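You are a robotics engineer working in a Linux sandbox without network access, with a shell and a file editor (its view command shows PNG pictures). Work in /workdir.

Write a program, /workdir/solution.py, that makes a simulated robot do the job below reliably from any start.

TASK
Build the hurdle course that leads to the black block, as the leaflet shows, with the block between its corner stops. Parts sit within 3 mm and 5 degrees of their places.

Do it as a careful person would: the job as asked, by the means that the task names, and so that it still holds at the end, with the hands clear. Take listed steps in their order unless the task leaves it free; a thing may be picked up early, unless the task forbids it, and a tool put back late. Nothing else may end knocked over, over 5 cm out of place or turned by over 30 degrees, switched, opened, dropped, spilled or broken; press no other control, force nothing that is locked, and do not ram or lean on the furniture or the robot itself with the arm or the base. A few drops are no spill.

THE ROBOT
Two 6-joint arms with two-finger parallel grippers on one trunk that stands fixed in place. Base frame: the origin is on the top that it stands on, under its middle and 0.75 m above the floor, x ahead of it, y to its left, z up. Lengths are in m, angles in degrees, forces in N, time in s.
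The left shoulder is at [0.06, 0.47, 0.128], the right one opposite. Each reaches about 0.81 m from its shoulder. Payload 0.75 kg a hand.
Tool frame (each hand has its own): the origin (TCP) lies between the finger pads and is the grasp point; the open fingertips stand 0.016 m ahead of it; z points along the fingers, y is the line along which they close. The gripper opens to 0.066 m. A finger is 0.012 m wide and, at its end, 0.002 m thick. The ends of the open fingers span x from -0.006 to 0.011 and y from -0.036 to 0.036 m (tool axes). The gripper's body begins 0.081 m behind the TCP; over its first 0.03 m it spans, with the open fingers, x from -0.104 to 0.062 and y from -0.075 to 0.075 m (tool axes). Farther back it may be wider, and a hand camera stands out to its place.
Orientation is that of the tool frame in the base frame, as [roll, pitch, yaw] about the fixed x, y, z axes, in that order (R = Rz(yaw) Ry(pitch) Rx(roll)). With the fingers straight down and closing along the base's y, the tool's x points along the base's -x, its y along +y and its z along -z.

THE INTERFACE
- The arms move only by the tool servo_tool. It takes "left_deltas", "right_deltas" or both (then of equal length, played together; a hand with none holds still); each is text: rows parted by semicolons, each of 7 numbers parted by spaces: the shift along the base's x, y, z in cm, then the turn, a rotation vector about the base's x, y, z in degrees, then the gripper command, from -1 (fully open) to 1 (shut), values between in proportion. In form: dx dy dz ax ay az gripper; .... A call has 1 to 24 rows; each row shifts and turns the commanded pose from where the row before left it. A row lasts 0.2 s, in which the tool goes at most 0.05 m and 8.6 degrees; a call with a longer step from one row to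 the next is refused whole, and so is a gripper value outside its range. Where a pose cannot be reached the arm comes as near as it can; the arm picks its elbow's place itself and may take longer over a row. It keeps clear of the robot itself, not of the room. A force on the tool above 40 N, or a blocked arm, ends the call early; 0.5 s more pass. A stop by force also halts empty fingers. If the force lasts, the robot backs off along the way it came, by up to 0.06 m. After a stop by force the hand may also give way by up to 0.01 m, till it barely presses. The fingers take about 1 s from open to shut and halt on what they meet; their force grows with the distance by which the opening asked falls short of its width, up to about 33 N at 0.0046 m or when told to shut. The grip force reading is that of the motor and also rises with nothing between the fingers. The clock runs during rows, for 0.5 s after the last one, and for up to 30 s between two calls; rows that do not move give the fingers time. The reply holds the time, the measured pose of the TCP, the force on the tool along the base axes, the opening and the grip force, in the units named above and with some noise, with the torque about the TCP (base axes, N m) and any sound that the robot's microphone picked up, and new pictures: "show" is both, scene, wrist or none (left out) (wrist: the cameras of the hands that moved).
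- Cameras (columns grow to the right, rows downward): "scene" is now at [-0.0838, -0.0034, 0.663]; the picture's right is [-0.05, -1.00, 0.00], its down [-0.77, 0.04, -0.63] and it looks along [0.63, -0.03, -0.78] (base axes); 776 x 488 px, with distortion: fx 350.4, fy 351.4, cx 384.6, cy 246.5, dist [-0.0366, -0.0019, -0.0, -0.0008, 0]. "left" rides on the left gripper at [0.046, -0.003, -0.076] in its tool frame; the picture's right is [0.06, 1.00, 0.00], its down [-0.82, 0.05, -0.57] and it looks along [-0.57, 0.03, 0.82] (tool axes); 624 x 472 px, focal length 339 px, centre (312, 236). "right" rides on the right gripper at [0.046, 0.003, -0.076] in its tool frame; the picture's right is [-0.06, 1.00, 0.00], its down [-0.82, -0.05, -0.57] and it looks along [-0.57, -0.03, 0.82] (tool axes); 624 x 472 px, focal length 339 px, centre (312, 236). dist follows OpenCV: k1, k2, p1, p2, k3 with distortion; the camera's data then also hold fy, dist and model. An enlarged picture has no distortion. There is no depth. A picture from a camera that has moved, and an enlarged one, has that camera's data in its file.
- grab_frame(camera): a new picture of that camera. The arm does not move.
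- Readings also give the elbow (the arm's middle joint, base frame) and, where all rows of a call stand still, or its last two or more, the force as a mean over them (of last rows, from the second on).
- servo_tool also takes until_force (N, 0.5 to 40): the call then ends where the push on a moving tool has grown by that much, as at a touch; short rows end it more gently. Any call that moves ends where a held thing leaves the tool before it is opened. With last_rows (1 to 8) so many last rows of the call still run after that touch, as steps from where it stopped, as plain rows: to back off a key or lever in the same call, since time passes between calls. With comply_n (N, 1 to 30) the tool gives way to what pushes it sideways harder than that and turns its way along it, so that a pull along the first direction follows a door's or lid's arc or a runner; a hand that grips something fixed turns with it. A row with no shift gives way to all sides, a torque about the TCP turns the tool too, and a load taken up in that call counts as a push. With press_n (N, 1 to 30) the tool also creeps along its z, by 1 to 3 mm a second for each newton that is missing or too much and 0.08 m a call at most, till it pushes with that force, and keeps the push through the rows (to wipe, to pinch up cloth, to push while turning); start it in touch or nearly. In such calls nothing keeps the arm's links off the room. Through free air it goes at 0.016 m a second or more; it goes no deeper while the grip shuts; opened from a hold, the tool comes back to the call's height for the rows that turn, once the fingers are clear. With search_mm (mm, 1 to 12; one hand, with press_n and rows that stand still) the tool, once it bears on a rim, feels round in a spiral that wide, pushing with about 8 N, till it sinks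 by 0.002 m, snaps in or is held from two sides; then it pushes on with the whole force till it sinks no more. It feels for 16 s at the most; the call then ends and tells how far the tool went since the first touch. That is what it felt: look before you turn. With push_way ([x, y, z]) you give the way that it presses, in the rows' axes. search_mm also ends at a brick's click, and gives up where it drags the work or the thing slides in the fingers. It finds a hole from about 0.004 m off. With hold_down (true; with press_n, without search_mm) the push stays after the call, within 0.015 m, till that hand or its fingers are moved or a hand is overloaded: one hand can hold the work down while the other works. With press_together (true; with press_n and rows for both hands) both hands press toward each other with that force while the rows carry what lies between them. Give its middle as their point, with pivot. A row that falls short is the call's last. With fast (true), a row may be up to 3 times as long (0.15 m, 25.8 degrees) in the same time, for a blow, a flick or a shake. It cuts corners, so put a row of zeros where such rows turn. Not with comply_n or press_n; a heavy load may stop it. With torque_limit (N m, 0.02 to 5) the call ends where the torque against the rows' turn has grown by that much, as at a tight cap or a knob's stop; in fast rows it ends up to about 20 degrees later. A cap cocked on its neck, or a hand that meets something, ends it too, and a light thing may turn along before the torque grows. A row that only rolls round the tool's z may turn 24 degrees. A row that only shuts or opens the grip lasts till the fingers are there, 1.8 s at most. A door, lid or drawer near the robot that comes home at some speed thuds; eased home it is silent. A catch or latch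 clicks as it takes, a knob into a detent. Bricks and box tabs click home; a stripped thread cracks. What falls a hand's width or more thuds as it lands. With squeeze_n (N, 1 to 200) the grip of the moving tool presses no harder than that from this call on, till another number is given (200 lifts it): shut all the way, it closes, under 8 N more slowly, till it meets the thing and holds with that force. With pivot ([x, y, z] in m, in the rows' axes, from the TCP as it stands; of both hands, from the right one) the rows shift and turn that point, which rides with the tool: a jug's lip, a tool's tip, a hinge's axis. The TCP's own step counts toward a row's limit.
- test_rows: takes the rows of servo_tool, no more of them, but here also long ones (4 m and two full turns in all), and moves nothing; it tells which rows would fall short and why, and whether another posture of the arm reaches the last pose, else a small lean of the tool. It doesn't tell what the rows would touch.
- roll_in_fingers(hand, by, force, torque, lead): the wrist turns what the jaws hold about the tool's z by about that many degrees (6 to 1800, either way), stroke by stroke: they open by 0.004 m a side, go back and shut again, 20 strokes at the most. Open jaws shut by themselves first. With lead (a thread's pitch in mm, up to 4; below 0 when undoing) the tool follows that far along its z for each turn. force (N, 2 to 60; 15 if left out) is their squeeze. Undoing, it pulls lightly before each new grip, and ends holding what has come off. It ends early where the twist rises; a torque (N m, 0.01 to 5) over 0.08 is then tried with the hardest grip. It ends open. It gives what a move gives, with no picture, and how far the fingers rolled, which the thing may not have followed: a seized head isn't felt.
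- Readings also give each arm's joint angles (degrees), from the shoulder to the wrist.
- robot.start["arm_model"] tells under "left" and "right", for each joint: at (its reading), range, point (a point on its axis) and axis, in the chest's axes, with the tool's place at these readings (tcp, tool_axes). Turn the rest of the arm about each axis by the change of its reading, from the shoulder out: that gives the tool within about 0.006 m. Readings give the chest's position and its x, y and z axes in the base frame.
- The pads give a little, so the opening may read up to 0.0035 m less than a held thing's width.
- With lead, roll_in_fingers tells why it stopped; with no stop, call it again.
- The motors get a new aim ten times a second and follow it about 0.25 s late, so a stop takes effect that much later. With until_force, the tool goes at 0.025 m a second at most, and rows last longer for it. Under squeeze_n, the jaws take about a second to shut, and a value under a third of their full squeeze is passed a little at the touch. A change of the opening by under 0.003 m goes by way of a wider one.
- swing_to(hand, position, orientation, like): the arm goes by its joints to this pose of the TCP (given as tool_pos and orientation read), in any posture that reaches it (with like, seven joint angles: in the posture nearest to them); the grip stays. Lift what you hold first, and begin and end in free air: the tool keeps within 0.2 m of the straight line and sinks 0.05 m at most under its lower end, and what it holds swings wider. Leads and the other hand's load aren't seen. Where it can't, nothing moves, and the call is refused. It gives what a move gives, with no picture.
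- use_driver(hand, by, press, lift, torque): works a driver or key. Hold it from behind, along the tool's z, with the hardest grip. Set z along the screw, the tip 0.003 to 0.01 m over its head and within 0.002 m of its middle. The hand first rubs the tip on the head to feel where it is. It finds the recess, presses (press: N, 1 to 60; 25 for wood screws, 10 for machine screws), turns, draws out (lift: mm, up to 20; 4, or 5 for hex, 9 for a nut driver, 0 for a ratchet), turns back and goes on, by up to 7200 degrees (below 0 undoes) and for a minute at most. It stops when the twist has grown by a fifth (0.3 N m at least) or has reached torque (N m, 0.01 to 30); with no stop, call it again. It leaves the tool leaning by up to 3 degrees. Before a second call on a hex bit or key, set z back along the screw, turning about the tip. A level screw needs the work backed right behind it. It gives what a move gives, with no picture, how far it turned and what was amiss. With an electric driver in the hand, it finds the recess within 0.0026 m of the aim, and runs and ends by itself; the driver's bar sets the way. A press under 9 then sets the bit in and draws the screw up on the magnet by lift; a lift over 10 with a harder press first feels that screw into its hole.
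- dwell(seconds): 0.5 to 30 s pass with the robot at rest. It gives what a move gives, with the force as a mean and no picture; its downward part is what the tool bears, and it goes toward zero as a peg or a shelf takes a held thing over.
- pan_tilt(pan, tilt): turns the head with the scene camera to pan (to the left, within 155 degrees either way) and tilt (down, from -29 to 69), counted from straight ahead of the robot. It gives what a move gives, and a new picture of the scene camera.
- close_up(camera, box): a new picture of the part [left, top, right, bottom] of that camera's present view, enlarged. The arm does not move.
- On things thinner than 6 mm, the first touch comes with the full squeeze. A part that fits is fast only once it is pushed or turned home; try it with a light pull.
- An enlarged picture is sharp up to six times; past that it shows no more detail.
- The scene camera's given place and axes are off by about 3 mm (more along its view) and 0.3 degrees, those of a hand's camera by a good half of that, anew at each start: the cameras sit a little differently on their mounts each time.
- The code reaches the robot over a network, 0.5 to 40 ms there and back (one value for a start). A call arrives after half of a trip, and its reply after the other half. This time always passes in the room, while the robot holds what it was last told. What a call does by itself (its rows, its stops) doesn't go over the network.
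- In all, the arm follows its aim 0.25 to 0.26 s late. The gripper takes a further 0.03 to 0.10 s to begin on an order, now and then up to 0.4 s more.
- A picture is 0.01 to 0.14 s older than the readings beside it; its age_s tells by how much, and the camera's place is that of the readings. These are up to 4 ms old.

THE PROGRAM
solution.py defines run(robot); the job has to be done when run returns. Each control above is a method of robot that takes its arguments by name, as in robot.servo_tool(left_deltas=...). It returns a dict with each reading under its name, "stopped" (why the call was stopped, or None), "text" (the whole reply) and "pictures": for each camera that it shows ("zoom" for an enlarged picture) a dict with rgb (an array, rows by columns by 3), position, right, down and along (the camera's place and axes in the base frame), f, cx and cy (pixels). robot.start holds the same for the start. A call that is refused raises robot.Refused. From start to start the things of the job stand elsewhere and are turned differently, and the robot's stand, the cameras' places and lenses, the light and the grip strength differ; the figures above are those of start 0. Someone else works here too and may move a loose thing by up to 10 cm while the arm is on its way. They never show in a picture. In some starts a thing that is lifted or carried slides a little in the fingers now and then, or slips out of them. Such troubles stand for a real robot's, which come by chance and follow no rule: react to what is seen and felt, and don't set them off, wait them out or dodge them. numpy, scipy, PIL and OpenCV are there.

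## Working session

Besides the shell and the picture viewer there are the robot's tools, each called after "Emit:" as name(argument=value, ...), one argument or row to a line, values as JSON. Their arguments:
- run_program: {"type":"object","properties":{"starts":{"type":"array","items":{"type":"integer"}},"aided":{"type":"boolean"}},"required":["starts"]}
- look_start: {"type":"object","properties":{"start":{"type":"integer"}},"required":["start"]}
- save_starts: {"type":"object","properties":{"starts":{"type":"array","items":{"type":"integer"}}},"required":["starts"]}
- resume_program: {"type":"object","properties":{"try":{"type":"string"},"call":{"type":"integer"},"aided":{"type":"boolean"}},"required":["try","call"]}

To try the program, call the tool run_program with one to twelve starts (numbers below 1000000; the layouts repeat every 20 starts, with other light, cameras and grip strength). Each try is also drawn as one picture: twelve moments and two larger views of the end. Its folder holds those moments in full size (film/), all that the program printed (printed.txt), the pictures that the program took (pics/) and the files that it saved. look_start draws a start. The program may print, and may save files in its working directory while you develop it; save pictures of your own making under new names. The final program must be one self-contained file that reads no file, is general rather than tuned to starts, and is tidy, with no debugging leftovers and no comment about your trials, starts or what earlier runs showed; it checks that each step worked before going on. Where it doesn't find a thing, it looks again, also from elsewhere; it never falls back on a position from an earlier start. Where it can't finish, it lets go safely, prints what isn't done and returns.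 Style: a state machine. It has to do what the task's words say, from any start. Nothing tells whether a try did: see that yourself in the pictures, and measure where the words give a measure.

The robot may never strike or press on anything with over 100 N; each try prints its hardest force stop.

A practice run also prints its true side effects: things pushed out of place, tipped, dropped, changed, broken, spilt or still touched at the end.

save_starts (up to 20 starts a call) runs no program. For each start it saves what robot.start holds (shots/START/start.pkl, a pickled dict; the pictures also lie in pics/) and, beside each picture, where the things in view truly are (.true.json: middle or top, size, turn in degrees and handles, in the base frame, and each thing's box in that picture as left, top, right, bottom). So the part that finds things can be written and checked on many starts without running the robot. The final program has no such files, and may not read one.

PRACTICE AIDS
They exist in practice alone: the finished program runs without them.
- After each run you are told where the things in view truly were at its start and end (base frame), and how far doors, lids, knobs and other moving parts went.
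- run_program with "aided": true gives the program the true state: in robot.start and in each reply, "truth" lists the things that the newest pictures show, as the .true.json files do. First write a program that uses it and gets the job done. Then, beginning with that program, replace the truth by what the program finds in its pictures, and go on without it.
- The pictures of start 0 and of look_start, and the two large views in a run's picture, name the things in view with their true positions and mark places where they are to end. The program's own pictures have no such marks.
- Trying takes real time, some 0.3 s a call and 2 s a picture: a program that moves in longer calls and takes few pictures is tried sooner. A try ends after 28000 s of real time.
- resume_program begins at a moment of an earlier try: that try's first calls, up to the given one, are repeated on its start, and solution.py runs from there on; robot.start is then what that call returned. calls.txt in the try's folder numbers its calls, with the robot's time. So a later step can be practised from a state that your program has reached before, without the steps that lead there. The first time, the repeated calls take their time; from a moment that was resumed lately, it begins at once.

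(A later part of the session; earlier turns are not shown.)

View /workdir/w/hidden_stop2.png

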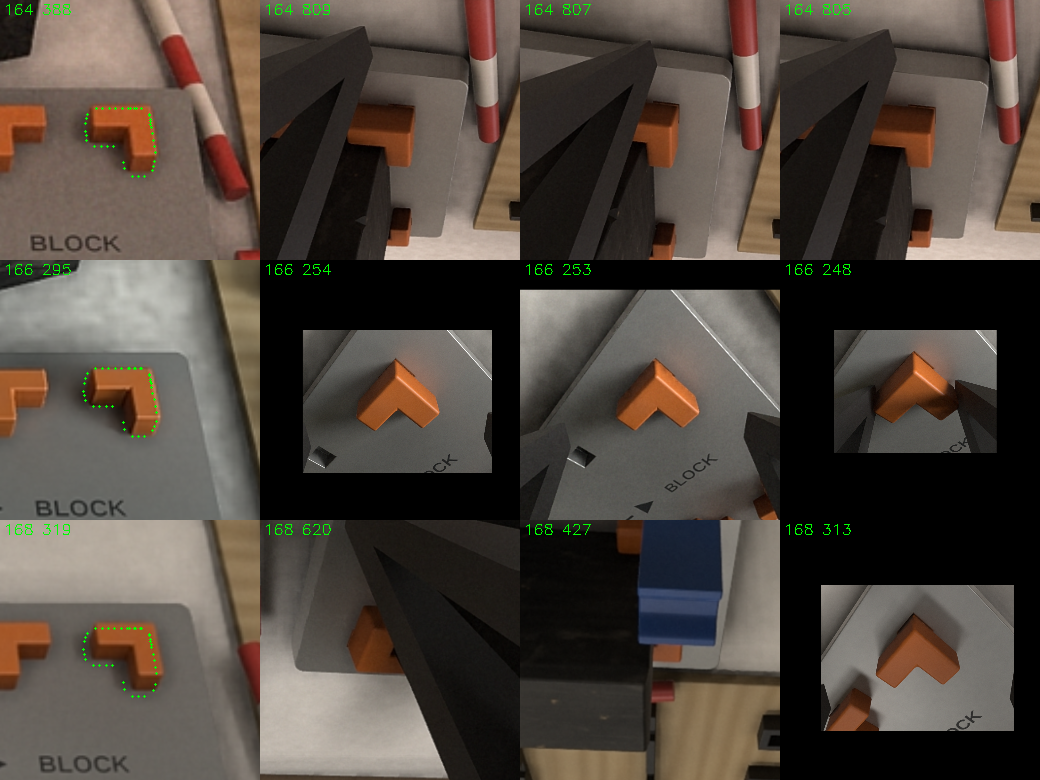

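Emit:
run_program(
  starts=[170,171,172,173,174,175,176,177],
)

```text
start 170: the program ran to its end; ended at 1148 s after 742 calls; force stops 0; side effects: none; picture: runs/034_start170/film.png
truly, at the start (base frame, m): corner stop middle [0.41, -0.117, 0.007], turned 85.0 degrees; corner stop middle [0.418, -0.306, 0.023], turned -90.0 degrees; corner stop middle [0.418, -0.37, 0.023], turned -90.0 degrees; corner stop middle [0.376, -0.492, 0.014], turned 101.0 degrees; block middle [0.431, 0.069, 0.038], turned 27.0 degrees; hurdle post middle [0.359, 0.448, 0.067], turned -84.0 degrees; hurdle post middle [0.289, 0.44, 0.067], turned -84.0 degrees; striped bar middle [0.244, -0.197, 0.014], turned 68.0 degrees; hurdle post middle [0.368, 0.363, 0.053], turned -84.0 degrees; hurdle post middle [0.298, 0.356, 0.053], turned -84.0 degrees; striped bar middle [0.285, -0.29, 0.02], turned -90.0 degrees; hurdle post middle [0.46, 0.458, 0.03], turned -9.0 degrees; hurdle post middle [0.239, 0.356, 0.038], turned -22.0 degrees; striped bar middle [0.297, -0.512, 0.006], turned -94.0 degrees; start cone middle [0.482, -0.496, 0.023], turned 105.0 degrees; drink bottle cap middle [0.581, -0.464, 0.228], turned -65.0 degrees
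truly, at the end (base frame, m): corner stop middle [0.229, -0.083, 0.021], turned -90.0 degrees; corner stop middle [0.229, -0.132, 0.021], turned 0.0 degrees; corner stop middle [0.331, -0.084, 0.021], turned -178.0 degrees; block middle [0.28, -0.108, 0.056], turned -90.0 degrees; hurdle post middle [0.221, -0.024, 0.065], turned -90.0 degrees; hurdle post middle [0.339, -0.024, 0.065], turned -90.0 degrees; striped bar middle [0.28, -0.024, 0.124], turned 90.0 degrees; hurdle post middle [0.339, 0.036, 0.051], turned -90.0 degrees; hurdle post middle [0.221, 0.036, 0.051], turned -90.0 degrees; striped bar middle [0.28, 0.096, 0.068], turned -90.0 degrees; hurdle post middle [0.221, 0.096, 0.037], turned -90.0 degrees; hurdle post middle [0.339, 0.096, 0.037], turned -90.0 degrees; striped bar middle [0.28, 0.036, 0.096], turned -90.0 degrees; start cone middle [0.28, 0.142, 0.03], turned 90.0 degrees
truly, parts that move: cardboard flap turns from 0 (shut) to 150 (open) degrees: -0 at the start, -0 to -0 on the way, -0 at the end
The block is not where it was.

start 171: the program ran to its end; ended at 1023 s after 680 calls; force stops 0; side effects: none; picture: runs/034_start171/film.png
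truly, at the start (base frame, m): corner stop middle [0.468, -0.193, 0.023], turned -90.0 degrees; corner stop middle [0.468, -0.256, 0.023], turned -90.0 degrees; corner stop middle [0.468, -0.32, 0.023], turned -90.0 degrees; corner stop middle [0.488, -0.484, 0.007], turned 28.0 degrees; block middle [0.493, 0.078, 0.038], turned -94.0 degrees; hurdle post middle [0.44, 0.48, 0.067], turned -86.0 degrees; hurdle post middle [0.37, 0.474, 0.067], turned -85.0 degrees; striped bar middle [0.331, -0.335, 0.014], turned -88.0 degrees; hurdle post middle [0.447, 0.395, 0.053], turned -86.0 degrees; hurdle post middle [0.377, 0.389, 0.053], turned -85.0 degrees; striped bar middle [0.315, -0.44, 0.012], turned -176.0 degrees; hurdle post middle [0.292, 0.445, 0.038], turned -60.0 degrees; hurdle post middle [0.506, 0.215, 0.03], turned 180.0 degrees; striped bar middle [0.53, -0.306, 0.006], turned -174.0 degrees; start cone middle [0.244, -0.287, 0.031], turned 85.0 degrees; course parts board middle [0.362, 0.388, 0.01], turned -85.0 degrees
truly, at the end (base frame, m): corner stop middle [0.279, -0.034, 0.021], turned -90.0 degrees; corner stop middle [0.381, -0.033, 0.021], turned -180.0 degrees; corner stop middle [0.279, -0.083, 0.021], turned 1.0 degrees; corner stop middle [0.381, -0.083, 0.021], turned 90.0 degrees; block middle [0.331, -0.058, 0.056], turned -90.0 degrees; hurdle post middle [0.271, 0.026, 0.065], turned -90.0 degrees; hurdle post middle [0.389, 0.026, 0.065], turned -90.0 degrees; striped bar middle [0.331, 0.146, 0.068], turned -90.0 degrees; hurdle post middle [0.389, 0.086, 0.051], turned -90.0 degrees; hurdle post middle [0.271, 0.086, 0.051], turned -90.0 degrees; striped bar middle [0.33, 0.086, 0.096], turned -90.0 degrees; hurdle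 post middle [0.389, 0.146, 0.037], turned -90.0 degrees; hurdle post middle [0.271, 0.146, 0.037], turned 90.0 degrees; striped bar middle [0.329, 0.026, 0.124], turned 90.0 degrees; start cone middle [0.33, 0.192, 0.03], turned 180.0 degrees

start 172: the program ran to its end; ended at 1134 s after 679 calls; force stops 0; side effects: none; picture: runs/034_start172/film.png
truly, at the start (base frame, m): corner stop middle [0.414, -0.187, 0.023], turned -87.0 degrees; corner stop middle [0.418, -0.25, 0.023], turned -87.0 degrees; corner stop middle [0.421, -0.314, 0.023], turned -87.0 degrees; corner stop middle [0.424, -0.377, 0.023], turned -87.0 degrees; block middle [0.427, 0.134, 0.038], turned -171.0 degrees; hurdle post middle [0.364, 0.496, 0.067], turned -88.0 degrees; hurdle post middle [0.294, 0.493, 0.067], turned -88.0 degrees; striped bar middle [0.247, -0.435, 0.012], turned -7.0 degrees; hurdle post middle [0.368, 0.411, 0.053], turned -88.0 degrees; hurdle post middle [0.298, 0.408, 0.053], turned -88.0 degrees; striped bar middle [0.372, -0.404, 0.014], turned 176.0 degrees; hurdle post middle [0.182, 0.362, 0.038], turned 72.0 degrees; hurdle post middle [0.403, 0.391, 0.038], turned -11.0 degrees; striped bar middle [0.488, -0.103, 0.006], turned -167.0 degrees; start cone middle [0.396, -0.084, 0.023], turned -119.0 degrees; course plate middle [0.28, 0.05, 0.009], turned -90.0 degrees
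truly, at the end (base frame, m): corner stop middle [0.229, -0.033, 0.021], turned -89.0 degrees; corner stop middle [0.331, -0.033, 0.021], turned 180.0 degrees; corner stop middle [0.331, -0.083, 0.021], turned 93.0 degrees; corner stop middle [0.229, -0.082, 0.021], turned 0.0 degrees; block middle [0.28, -0.058, 0.056], turned -92.0 degrees; hurdle post middle [0.339, 0.026, 0.065], turned -90.0 degrees; hurdle post middle [0.221, 0.026, 0.065], turned -90.0 degrees; striped bar middle [0.281, 0.086, 0.096], turned -90.0 degrees; hurdle post middle [0.339, 0.086, 0.051], turned -90.0 degrees; hurdle post middle [0.221, 0.086, 0.051], turned -90.0 degrees; striped bar middle [0.281, 0.146, 0.068], turned 90.0 degrees; hurdle post middle [0.339, 0.146, 0.037], turned 90.0 degrees; hurdle post middle [0.221, 0.146, 0.037], turned -90.0 degrees; striped bar middle [0.281, 0.026, 0.124], turned -90.0 degrees; start cone middle [0.28, 0.192, 0.03], turned 0.0 degrees
truly, parts that move: cardboard flap turns from 0 (shut) to 150 (open) degrees: -0 at the start, -0 to -0 on the way, -0 at the end
The fingers did not get hold of the start cone.

start 173: the program ran to its end; ended at 1049 s after 692 calls; force stops 0; side effects: none; picture: runs/034_start173/film.png
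truly, at the start (base frame, m): corner stop middle [0.468, -0.243, 0.023], turned -90.0 degrees; corner stop middle [0.468, -0.306, 0.023], turned -90.0 degrees; corner stop middle [0.468, -0.37, 0.023], turned -90.0 degrees; corner stop middle [0.464, -0.506, 0.007], turned 107.0 degrees; block middle [0.498, -0.092, 0.038], turned -146.0 degrees; hurdle post middle [0.455, 0.421, 0.067], turned -94.0 degrees; hurdle post middle [0.385, 0.426, 0.067], turned -94.0 degrees; striped bar middle [0.24, -0.232, 0.014], turned 134.0 degrees; hurdle post middle [0.449, 0.336, 0.053], turned -94.0 degrees; hurdle post middle [0.379, 0.341, 0.053], turned -94.0 degrees; striped bar middle [0.362, -0.491, 0.006], turned -100.0 degrees; hurdle post middle [0.345, 0.298, 0.038], turned -140.0 degrees; hurdle post middle [0.253, 0.319, 0.038], turned 44.0 degrees; striped bar middle [0.36, -0.311, 0.014], turned 177.0 degrees; start cone middle [0.522, -0.506, 0.023], turned -167.0 degrees; course plate middle [0.33, 0.0, 0.009], turned -90.0 degrees
truly, at the end (base frame, m): corner stop middle [0.279, -0.083, 0.021], turned -90.0 degrees; corner stop middle [0.381, -0.083, 0.021], turned -179.0 degrees; corner stop middle [0.279, -0.132, 0.021], turned 0.0 degrees; block middle [0.33, -0.108, 0.056], turned 90.0 degrees; hurdle post middle [0.389, -0.024, 0.065], turned -90.0 degrees; hurdle post middle [0.271, -0.024, 0.065], turned -90.0 degrees; striped bar middle [0.33, 0.096, 0.068], turned -90.0 degrees; hurdle post middle [0.389, 0.036, 0.051], turned -90.0 degrees; hurdle post middle [0.271, 0.036, 0.051], turned -90.0 degrees; striped bar middle [0.331, 0.036, 0.096], turned -90.0 degrees; hurdle post middle [0.271, 0.096, 0.037], turned 90.0 degrees; hurdle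 post middle [0.389, 0.096, 0.037], turned -90.0 degrees; striped bar middle [0.33, -0.024, 0.124], turned 90.0 degrees; start cone middle [0.33, 0.142, 0.03], turned -180.0 degrees
truly, parts that move: cardboard flap turns from 0 (shut) to 150 (open) degrees: -0 at the start, -0 to -0 on the way, -0 at the end; right table drawer slides from 0 (shut) to 330 (open) mm: 0 at the start, 0 to 0 on the way, 0 at the end; left table drawer slides from 0 (shut) to 330 (open) mm: 0 at the start, 0 to 0 on the way, 0 at the end
The block is not where it was.

start 174: the program ran to its end; ended at 1242 s after 786 calls; force stops 0; side effects: none; picture: runs/034_start174/film.png
truly, at the start (base frame, m): corner stop middle [0.418, -0.193, 0.023], turned -90.0 degrees; corner stop middle [0.418, -0.256, 0.023], turned -90.0 degrees; corner stop middle [0.418, -0.32, 0.023], turned -90.0 degrees; corner stop middle [0.393, -0.401, 0.018], turned 80.0 degrees; block middle [0.441, -0.038, 0.038], turned -92.0 degrees; hurdle post middle [0.38, 0.466, 0.067], turned -92.0 degrees; hurdle post middle [0.31, 0.468, 0.067], turned -92.0 degrees; striped bar middle [0.516, -0.285, 0.006], turned 137.0 degrees; hurdle post middle [0.378, 0.381, 0.053], turned -92.0 degrees; hurdle post middle [0.308, 0.383, 0.053], turned -92.0 degrees; striped bar middle [0.212, -0.254, 0.014], turned -177.0 degrees; hurdle post middle [0.247, 0.441, 0.038], turned 152.0 degrees; hurdle post middle [0.431, 0.039, 0.03], turned -35.0 degrees; striped bar middle [0.231, -0.424, 0.013], turned 36.0 degrees; start cone middle [0.48, -0.381, 0.023], turned -35.0 degrees; course parts board middle [0.293, 0.383, 0.01], turned -92.0 degrees
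truly, at the end (base frame, m): corner stop middle [0.229, -0.034, 0.021], turned -90.0 degrees; corner stop middle [0.331, -0.034, 0.021], turned 180.0 degrees; corner stop middle [0.229, -0.082, 0.021], turned 0.0 degrees; corner stop middle [0.331, -0.083, 0.021], turned 90.0 degrees; block middle [0.279, -0.059, 0.056], turned 90.0 degrees; hurdle post middle [0.339, 0.026, 0.065], turned -90.0 degrees; hurdle post middle [0.221, 0.026, 0.065], turned -90.0 degrees; striped bar middle [0.279, 0.146, 0.068], turned 90.0 degrees; hurdle post middle [0.339, 0.086, 0.051], turned -90.0 degrees; hurdle post middle [0.221, 0.086, 0.051], turned -90.0 degrees; striped bar middle [0.281, 0.026, 0.124], turned 90.0 degrees; hurdle post middle [0.221, 0.146, 0.037], turned 90.0 degrees; hurdle post middle [0.339, 0.146, 0.037], turned 90.0 degrees; striped bar middle [0.279, 0.086, 0.096], turned 90.0 degrees; start cone middle [0.28, 0.192, 0.03], turned 180.0 degrees
truly, parts that move: cardboard flap turns from 0 (shut) to 150 (open) degrees: -0 at the start, -0 to -0 on the way, -0 at the end
The far green post does not sit right.
The bar is not where it was.

start 175: the program ran to its end; ended at 999 s after 657 calls; force stops 0; side effects: none; picture: runs/034_start175/film.png
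truly, at the start (base frame, m): corner stop middle [0.468, -0.193, 0.023], turned -90.0 degrees; corner stop middle [0.468, -0.256, 0.023], turned -90.0 degrees; corner stop middle [0.468, -0.32, 0.023], turned -90.0 degrees; corner stop middle [0.525, -0.458, 0.007], turned 81.0 degrees; block middle [0.497, -0.033, 0.038], turned -7.0 degrees; hurdle post middle [0.458, 0.493, 0.067], turned -89.0 degrees; hurdle post middle [0.388, 0.491, 0.067], turned -88.0 degrees; striped bar middle [0.335, -0.185, 0.02], turned -90.0 degrees; hurdle post middle [0.461, 0.408, 0.053], turned -88.0 degrees; hurdle post middle [0.391, 0.406, 0.053], turned -88.0 degrees; striped bar middle [0.352, -0.135, 0.01], turned 99.0 degrees; hurdle post middle [0.495, 0.174, 0.03], turned -94.0 degrees; hurdle post middle [0.333, 0.499, 0.038], turned -45.0 degrees; striped bar middle [0.326, -0.466, 0.01], turned 151.0 degrees; start cone middle [0.366, -0.349, 0.031], turned -134.0 degrees; course plate middle [0.33, 0.05, 0.009], turned -90.0 degrees
truly, at the end (base frame, m): corner stop middle [0.279, -0.033, 0.021], turned -90.0 degrees; corner stop middle [0.279, -0.082, 0.021], turned 0.0 degrees; corner stop middle [0.381, -0.033, 0.021], turned 180.0 degrees; block middle [0.331, -0.058, 0.056], turned -90.0 degrees; hurdle post middle [0.389, 0.026, 0.065], turned -89.0 degrees; hurdle post middle [0.271, 0.026, 0.065], turned -90.0 degrees; striped bar middle [0.331, 0.146, 0.068], turned -90.0 degrees; hurdle post middle [0.389, 0.086, 0.051], turned -89.0 degrees; hurdle post middle [0.271, 0.086, 0.051], turned -90.0 degrees; striped bar middle [0.329, 0.026, 0.124], turned 90.0 degrees; hurdle post middle [0.389, 0.146, 0.037], turned -90.0 degrees; hurdle post middle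 [0.271, 0.146, 0.037], turned -90.0 degrees; striped bar middle [0.331, 0.086, 0.096], turned -90.0 degrees; start cone middle [0.33, 0.192, 0.03], turned -89.0 degrees
truly, parts that move: cardboard flap turns from 0 (shut) to 150 (open) degrees: -0 at the start, -0 to -0 on the way, -0 at the end; right table drawer slides from 0 (shut) to 330 (open) mm: 0 at the start, 0 to 0 on the way, 0 at the end

start 176: the program ran to its end; ended at 985 s after 673 calls; force stops 0; side effects: none; picture: runs/034_start176/film.png
truly, at the start (base frame, m): corner stop middle [0.418, -0.243, 0.023], turned -90.0 degrees; corner stop middle [0.418, -0.306, 0.023], turned -90.0 degrees; corner stop middle [0.418, -0.37, 0.023], turned -90.0 degrees; corner stop middle [0.418, -0.433, 0.023], turned -90.0 degrees; block middle [0.441, 0.062, 0.038], turned 29.0 degrees; hurdle post middle [0.378, 0.428, 0.067], turned -95.0 degrees; hurdle post middle [0.308, 0.434, 0.067], turned -95.0 degrees; striped bar middle [0.297, -0.18, 0.006], turned 87.0 degrees; hurdle post middle [0.37, 0.343, 0.053], turned -95.0 degrees; hurdle post middle [0.3, 0.349, 0.053], turned -95.0 degrees; striped bar middle [0.437, -0.145, 0.01], turned 149.0 degrees; hurdle post middle [0.218, 0.423, 0.038], turned 106.0 degrees; hurdle post middle [0.25, 0.324, 0.038], turned 31.0 degrees; striped bar middle [0.316, -0.488, 0.006], turned 84.0 degrees; start cone middle [0.349, -0.419, 0.031], turned -15.0 degrees; course plate middle [0.28, 0.0, 0.009], turned -90.0 degrees
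truly, at the end (base frame, m): corner stop middle [0.229, -0.083, 0.021], turned -89.0 degrees; corner stop middle [0.331, -0.083, 0.021], turned 180.0 degrees; corner stop middle [0.229, -0.132, 0.021], turned 1.0 degrees; block middle [0.28, -0.108, 0.056], turned -90.0 degrees; hurdle post middle [0.221, -0.024, 0.065], turned -90.0 degrees; hurdle post middle [0.339, -0.024, 0.065], turned -90.0 degrees; striped bar middle [0.28, -0.024, 0.124], turned 90.0 degrees; hurdle post middle [0.339, 0.036, 0.051], turned -90.0 degrees; hurdle post middle [0.221, 0.036, 0.051], turned -90.0 degrees; striped bar middle [0.282, 0.036, 0.096], turned 90.0 degrees; hurdle post middle [0.339, 0.096, 0.037], turned 90.0 degrees; hurdle post middle [0.221, 0.096, 0.037], turned -90.0 degrees; striped bar middle [0.279, 0.096, 0.068], turned -90.0 degrees; start cone middle [0.28, 0.142, 0.03], turned 0.0 degrees
truly, parts that move: cardboard flap turns from 0 (shut) to 150 (open) degrees: -0 at the start, -0 to -0 on the way, -0 at the end

start 177: the program ran to its end; ended at 1096 s after 717 calls; force stops 0; side effects: none; picture: runs/034_start177/film.png
truly, at the start (base frame, m): corner stop middle [0.468, -0.193, 0.023], turned -90.0 degrees; corner stop middle [0.468, -0.256, 0.023], turned -90.0 degrees; corner stop middle [0.468, -0.32, 0.023], turned -90.0 degrees; corner stop middle [0.538, -0.448, 0.007], turned 162.0 degrees; block middle [0.484, -0.041, 0.038], turned -2.0 degrees; hurdle post middle [0.469, 0.457, 0.067], turned -90.0 degrees; hurdle post middle [0.399, 0.458, 0.067], turned -90.0 degrees; striped bar middle [0.299, -0.13, 0.006], turned -87.0 degrees; hurdle post middle [0.468, 0.372, 0.053], turned -90.0 degrees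; hurdle post middle [0.398, 0.373, 0.053], turned -90.0 degrees; striped bar middle [0.569, -0.261, 0.01], turned -102.0 degrees; hurdle post middle [0.308, 0.336, 0.038], turned -20.0 degrees; hurdle post middle [0.434, 0.286, 0.038], turned -168.0 degrees; striped bar middle [0.278, -0.374, 0.014], turned -55.0 degrees; start cone middle [0.307, -0.459, 0.023], turned 97.0 degrees; course plate middle [0.33, 0.05, 0.009], turned -90.0 degrees
truly, at the end (base frame, m): corner stop middle [0.279, -0.033, 0.021], turned -90.0 degrees; corner stop middle [0.381, -0.082, 0.021], turned 90.0 degrees; corner stop middle [0.279, -0.083, 0.021], turned 0.0 degrees; corner stop middle [0.381, -0.033, 0.021], turned 180.0 degrees; block middle [0.329, -0.058, 0.056], turned -90.0 degrees; hurdle post middle [0.389, 0.026, 0.065], turned -90.0 degrees; hurdle post middle [0.271, 0.026, 0.065], turned -90.0 degrees; striped bar middle [0.33, 0.026, 0.124], turned -90.0 degrees; hurdle post middle [0.389, 0.086, 0.051], turned -90.0 degrees; hurdle post middle [0.271, 0.086, 0.051], turned -90.0 degrees; striped bar middle [0.33, 0.086, 0.096], turned -90.0 degrees; hurdle post middle [0.271, 0.146, 0.037], turned -90.0 degrees; hurdle post middle [0.389, 0.146, 0.037], turned 90.0 degrees; striped bar middle [0.33, 0.146, 0.068], turned -90.0 degrees; start cone middle [0.33, 0.192, 0.03], turned 0.0 degrees
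truly, parts that move: cardboard flap turns from 0 (shut) to 150 (open) degrees: -0 at the start, -0 to -0 on the way, -0 at the end
The corner stop 1 does not sit right.
```

```bash
cd /workdir && python w/hid.py runs/034_start170 runs/034_start173 runs/034_start175 runs/034_start176 && cp w/v.png w/hidden_stop3.png; md5sum solution.py runs/03[34]_*/solution.py | awk '{print $1}' | sort | uniq -c; grep -H . runs/03[34]_*/printed.txt | sed 's#runs/03._start##; s#/printed.txt##' | cut -c1-110
```

```text
     21 d8246d33ab465fb939ceb9e7524a89bc
161:Grasp was interrupted: stopped in row 11 (right hand): the held thing left the tool; the commanded pose is
163:The corner stop 3 did not go in.
164:The corner stop 4 did not go in.
166:The start cone is not where it was.
167:The block does not sit right.
169:The corner stop 1 does not sit right.
169:The block does not sit right.
170:The block is not where it was.
172:The fingers did not get hold of the start cone.
173:The block is not where it was.
174:The far green post does not sit right.
174:The bar is not where it was.
177:The corner stop 1 does not sit right.
```

View /workdir/w/hidden_stop3.png

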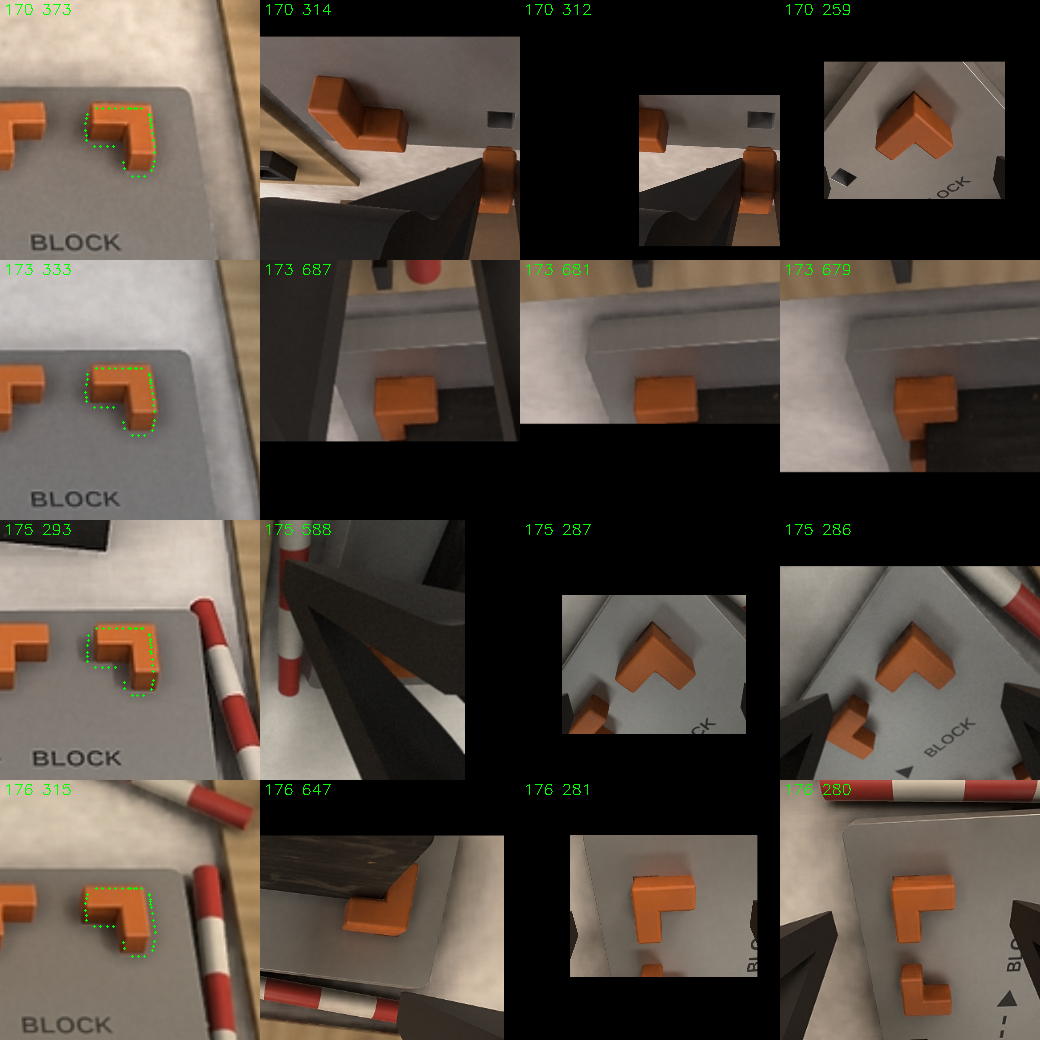

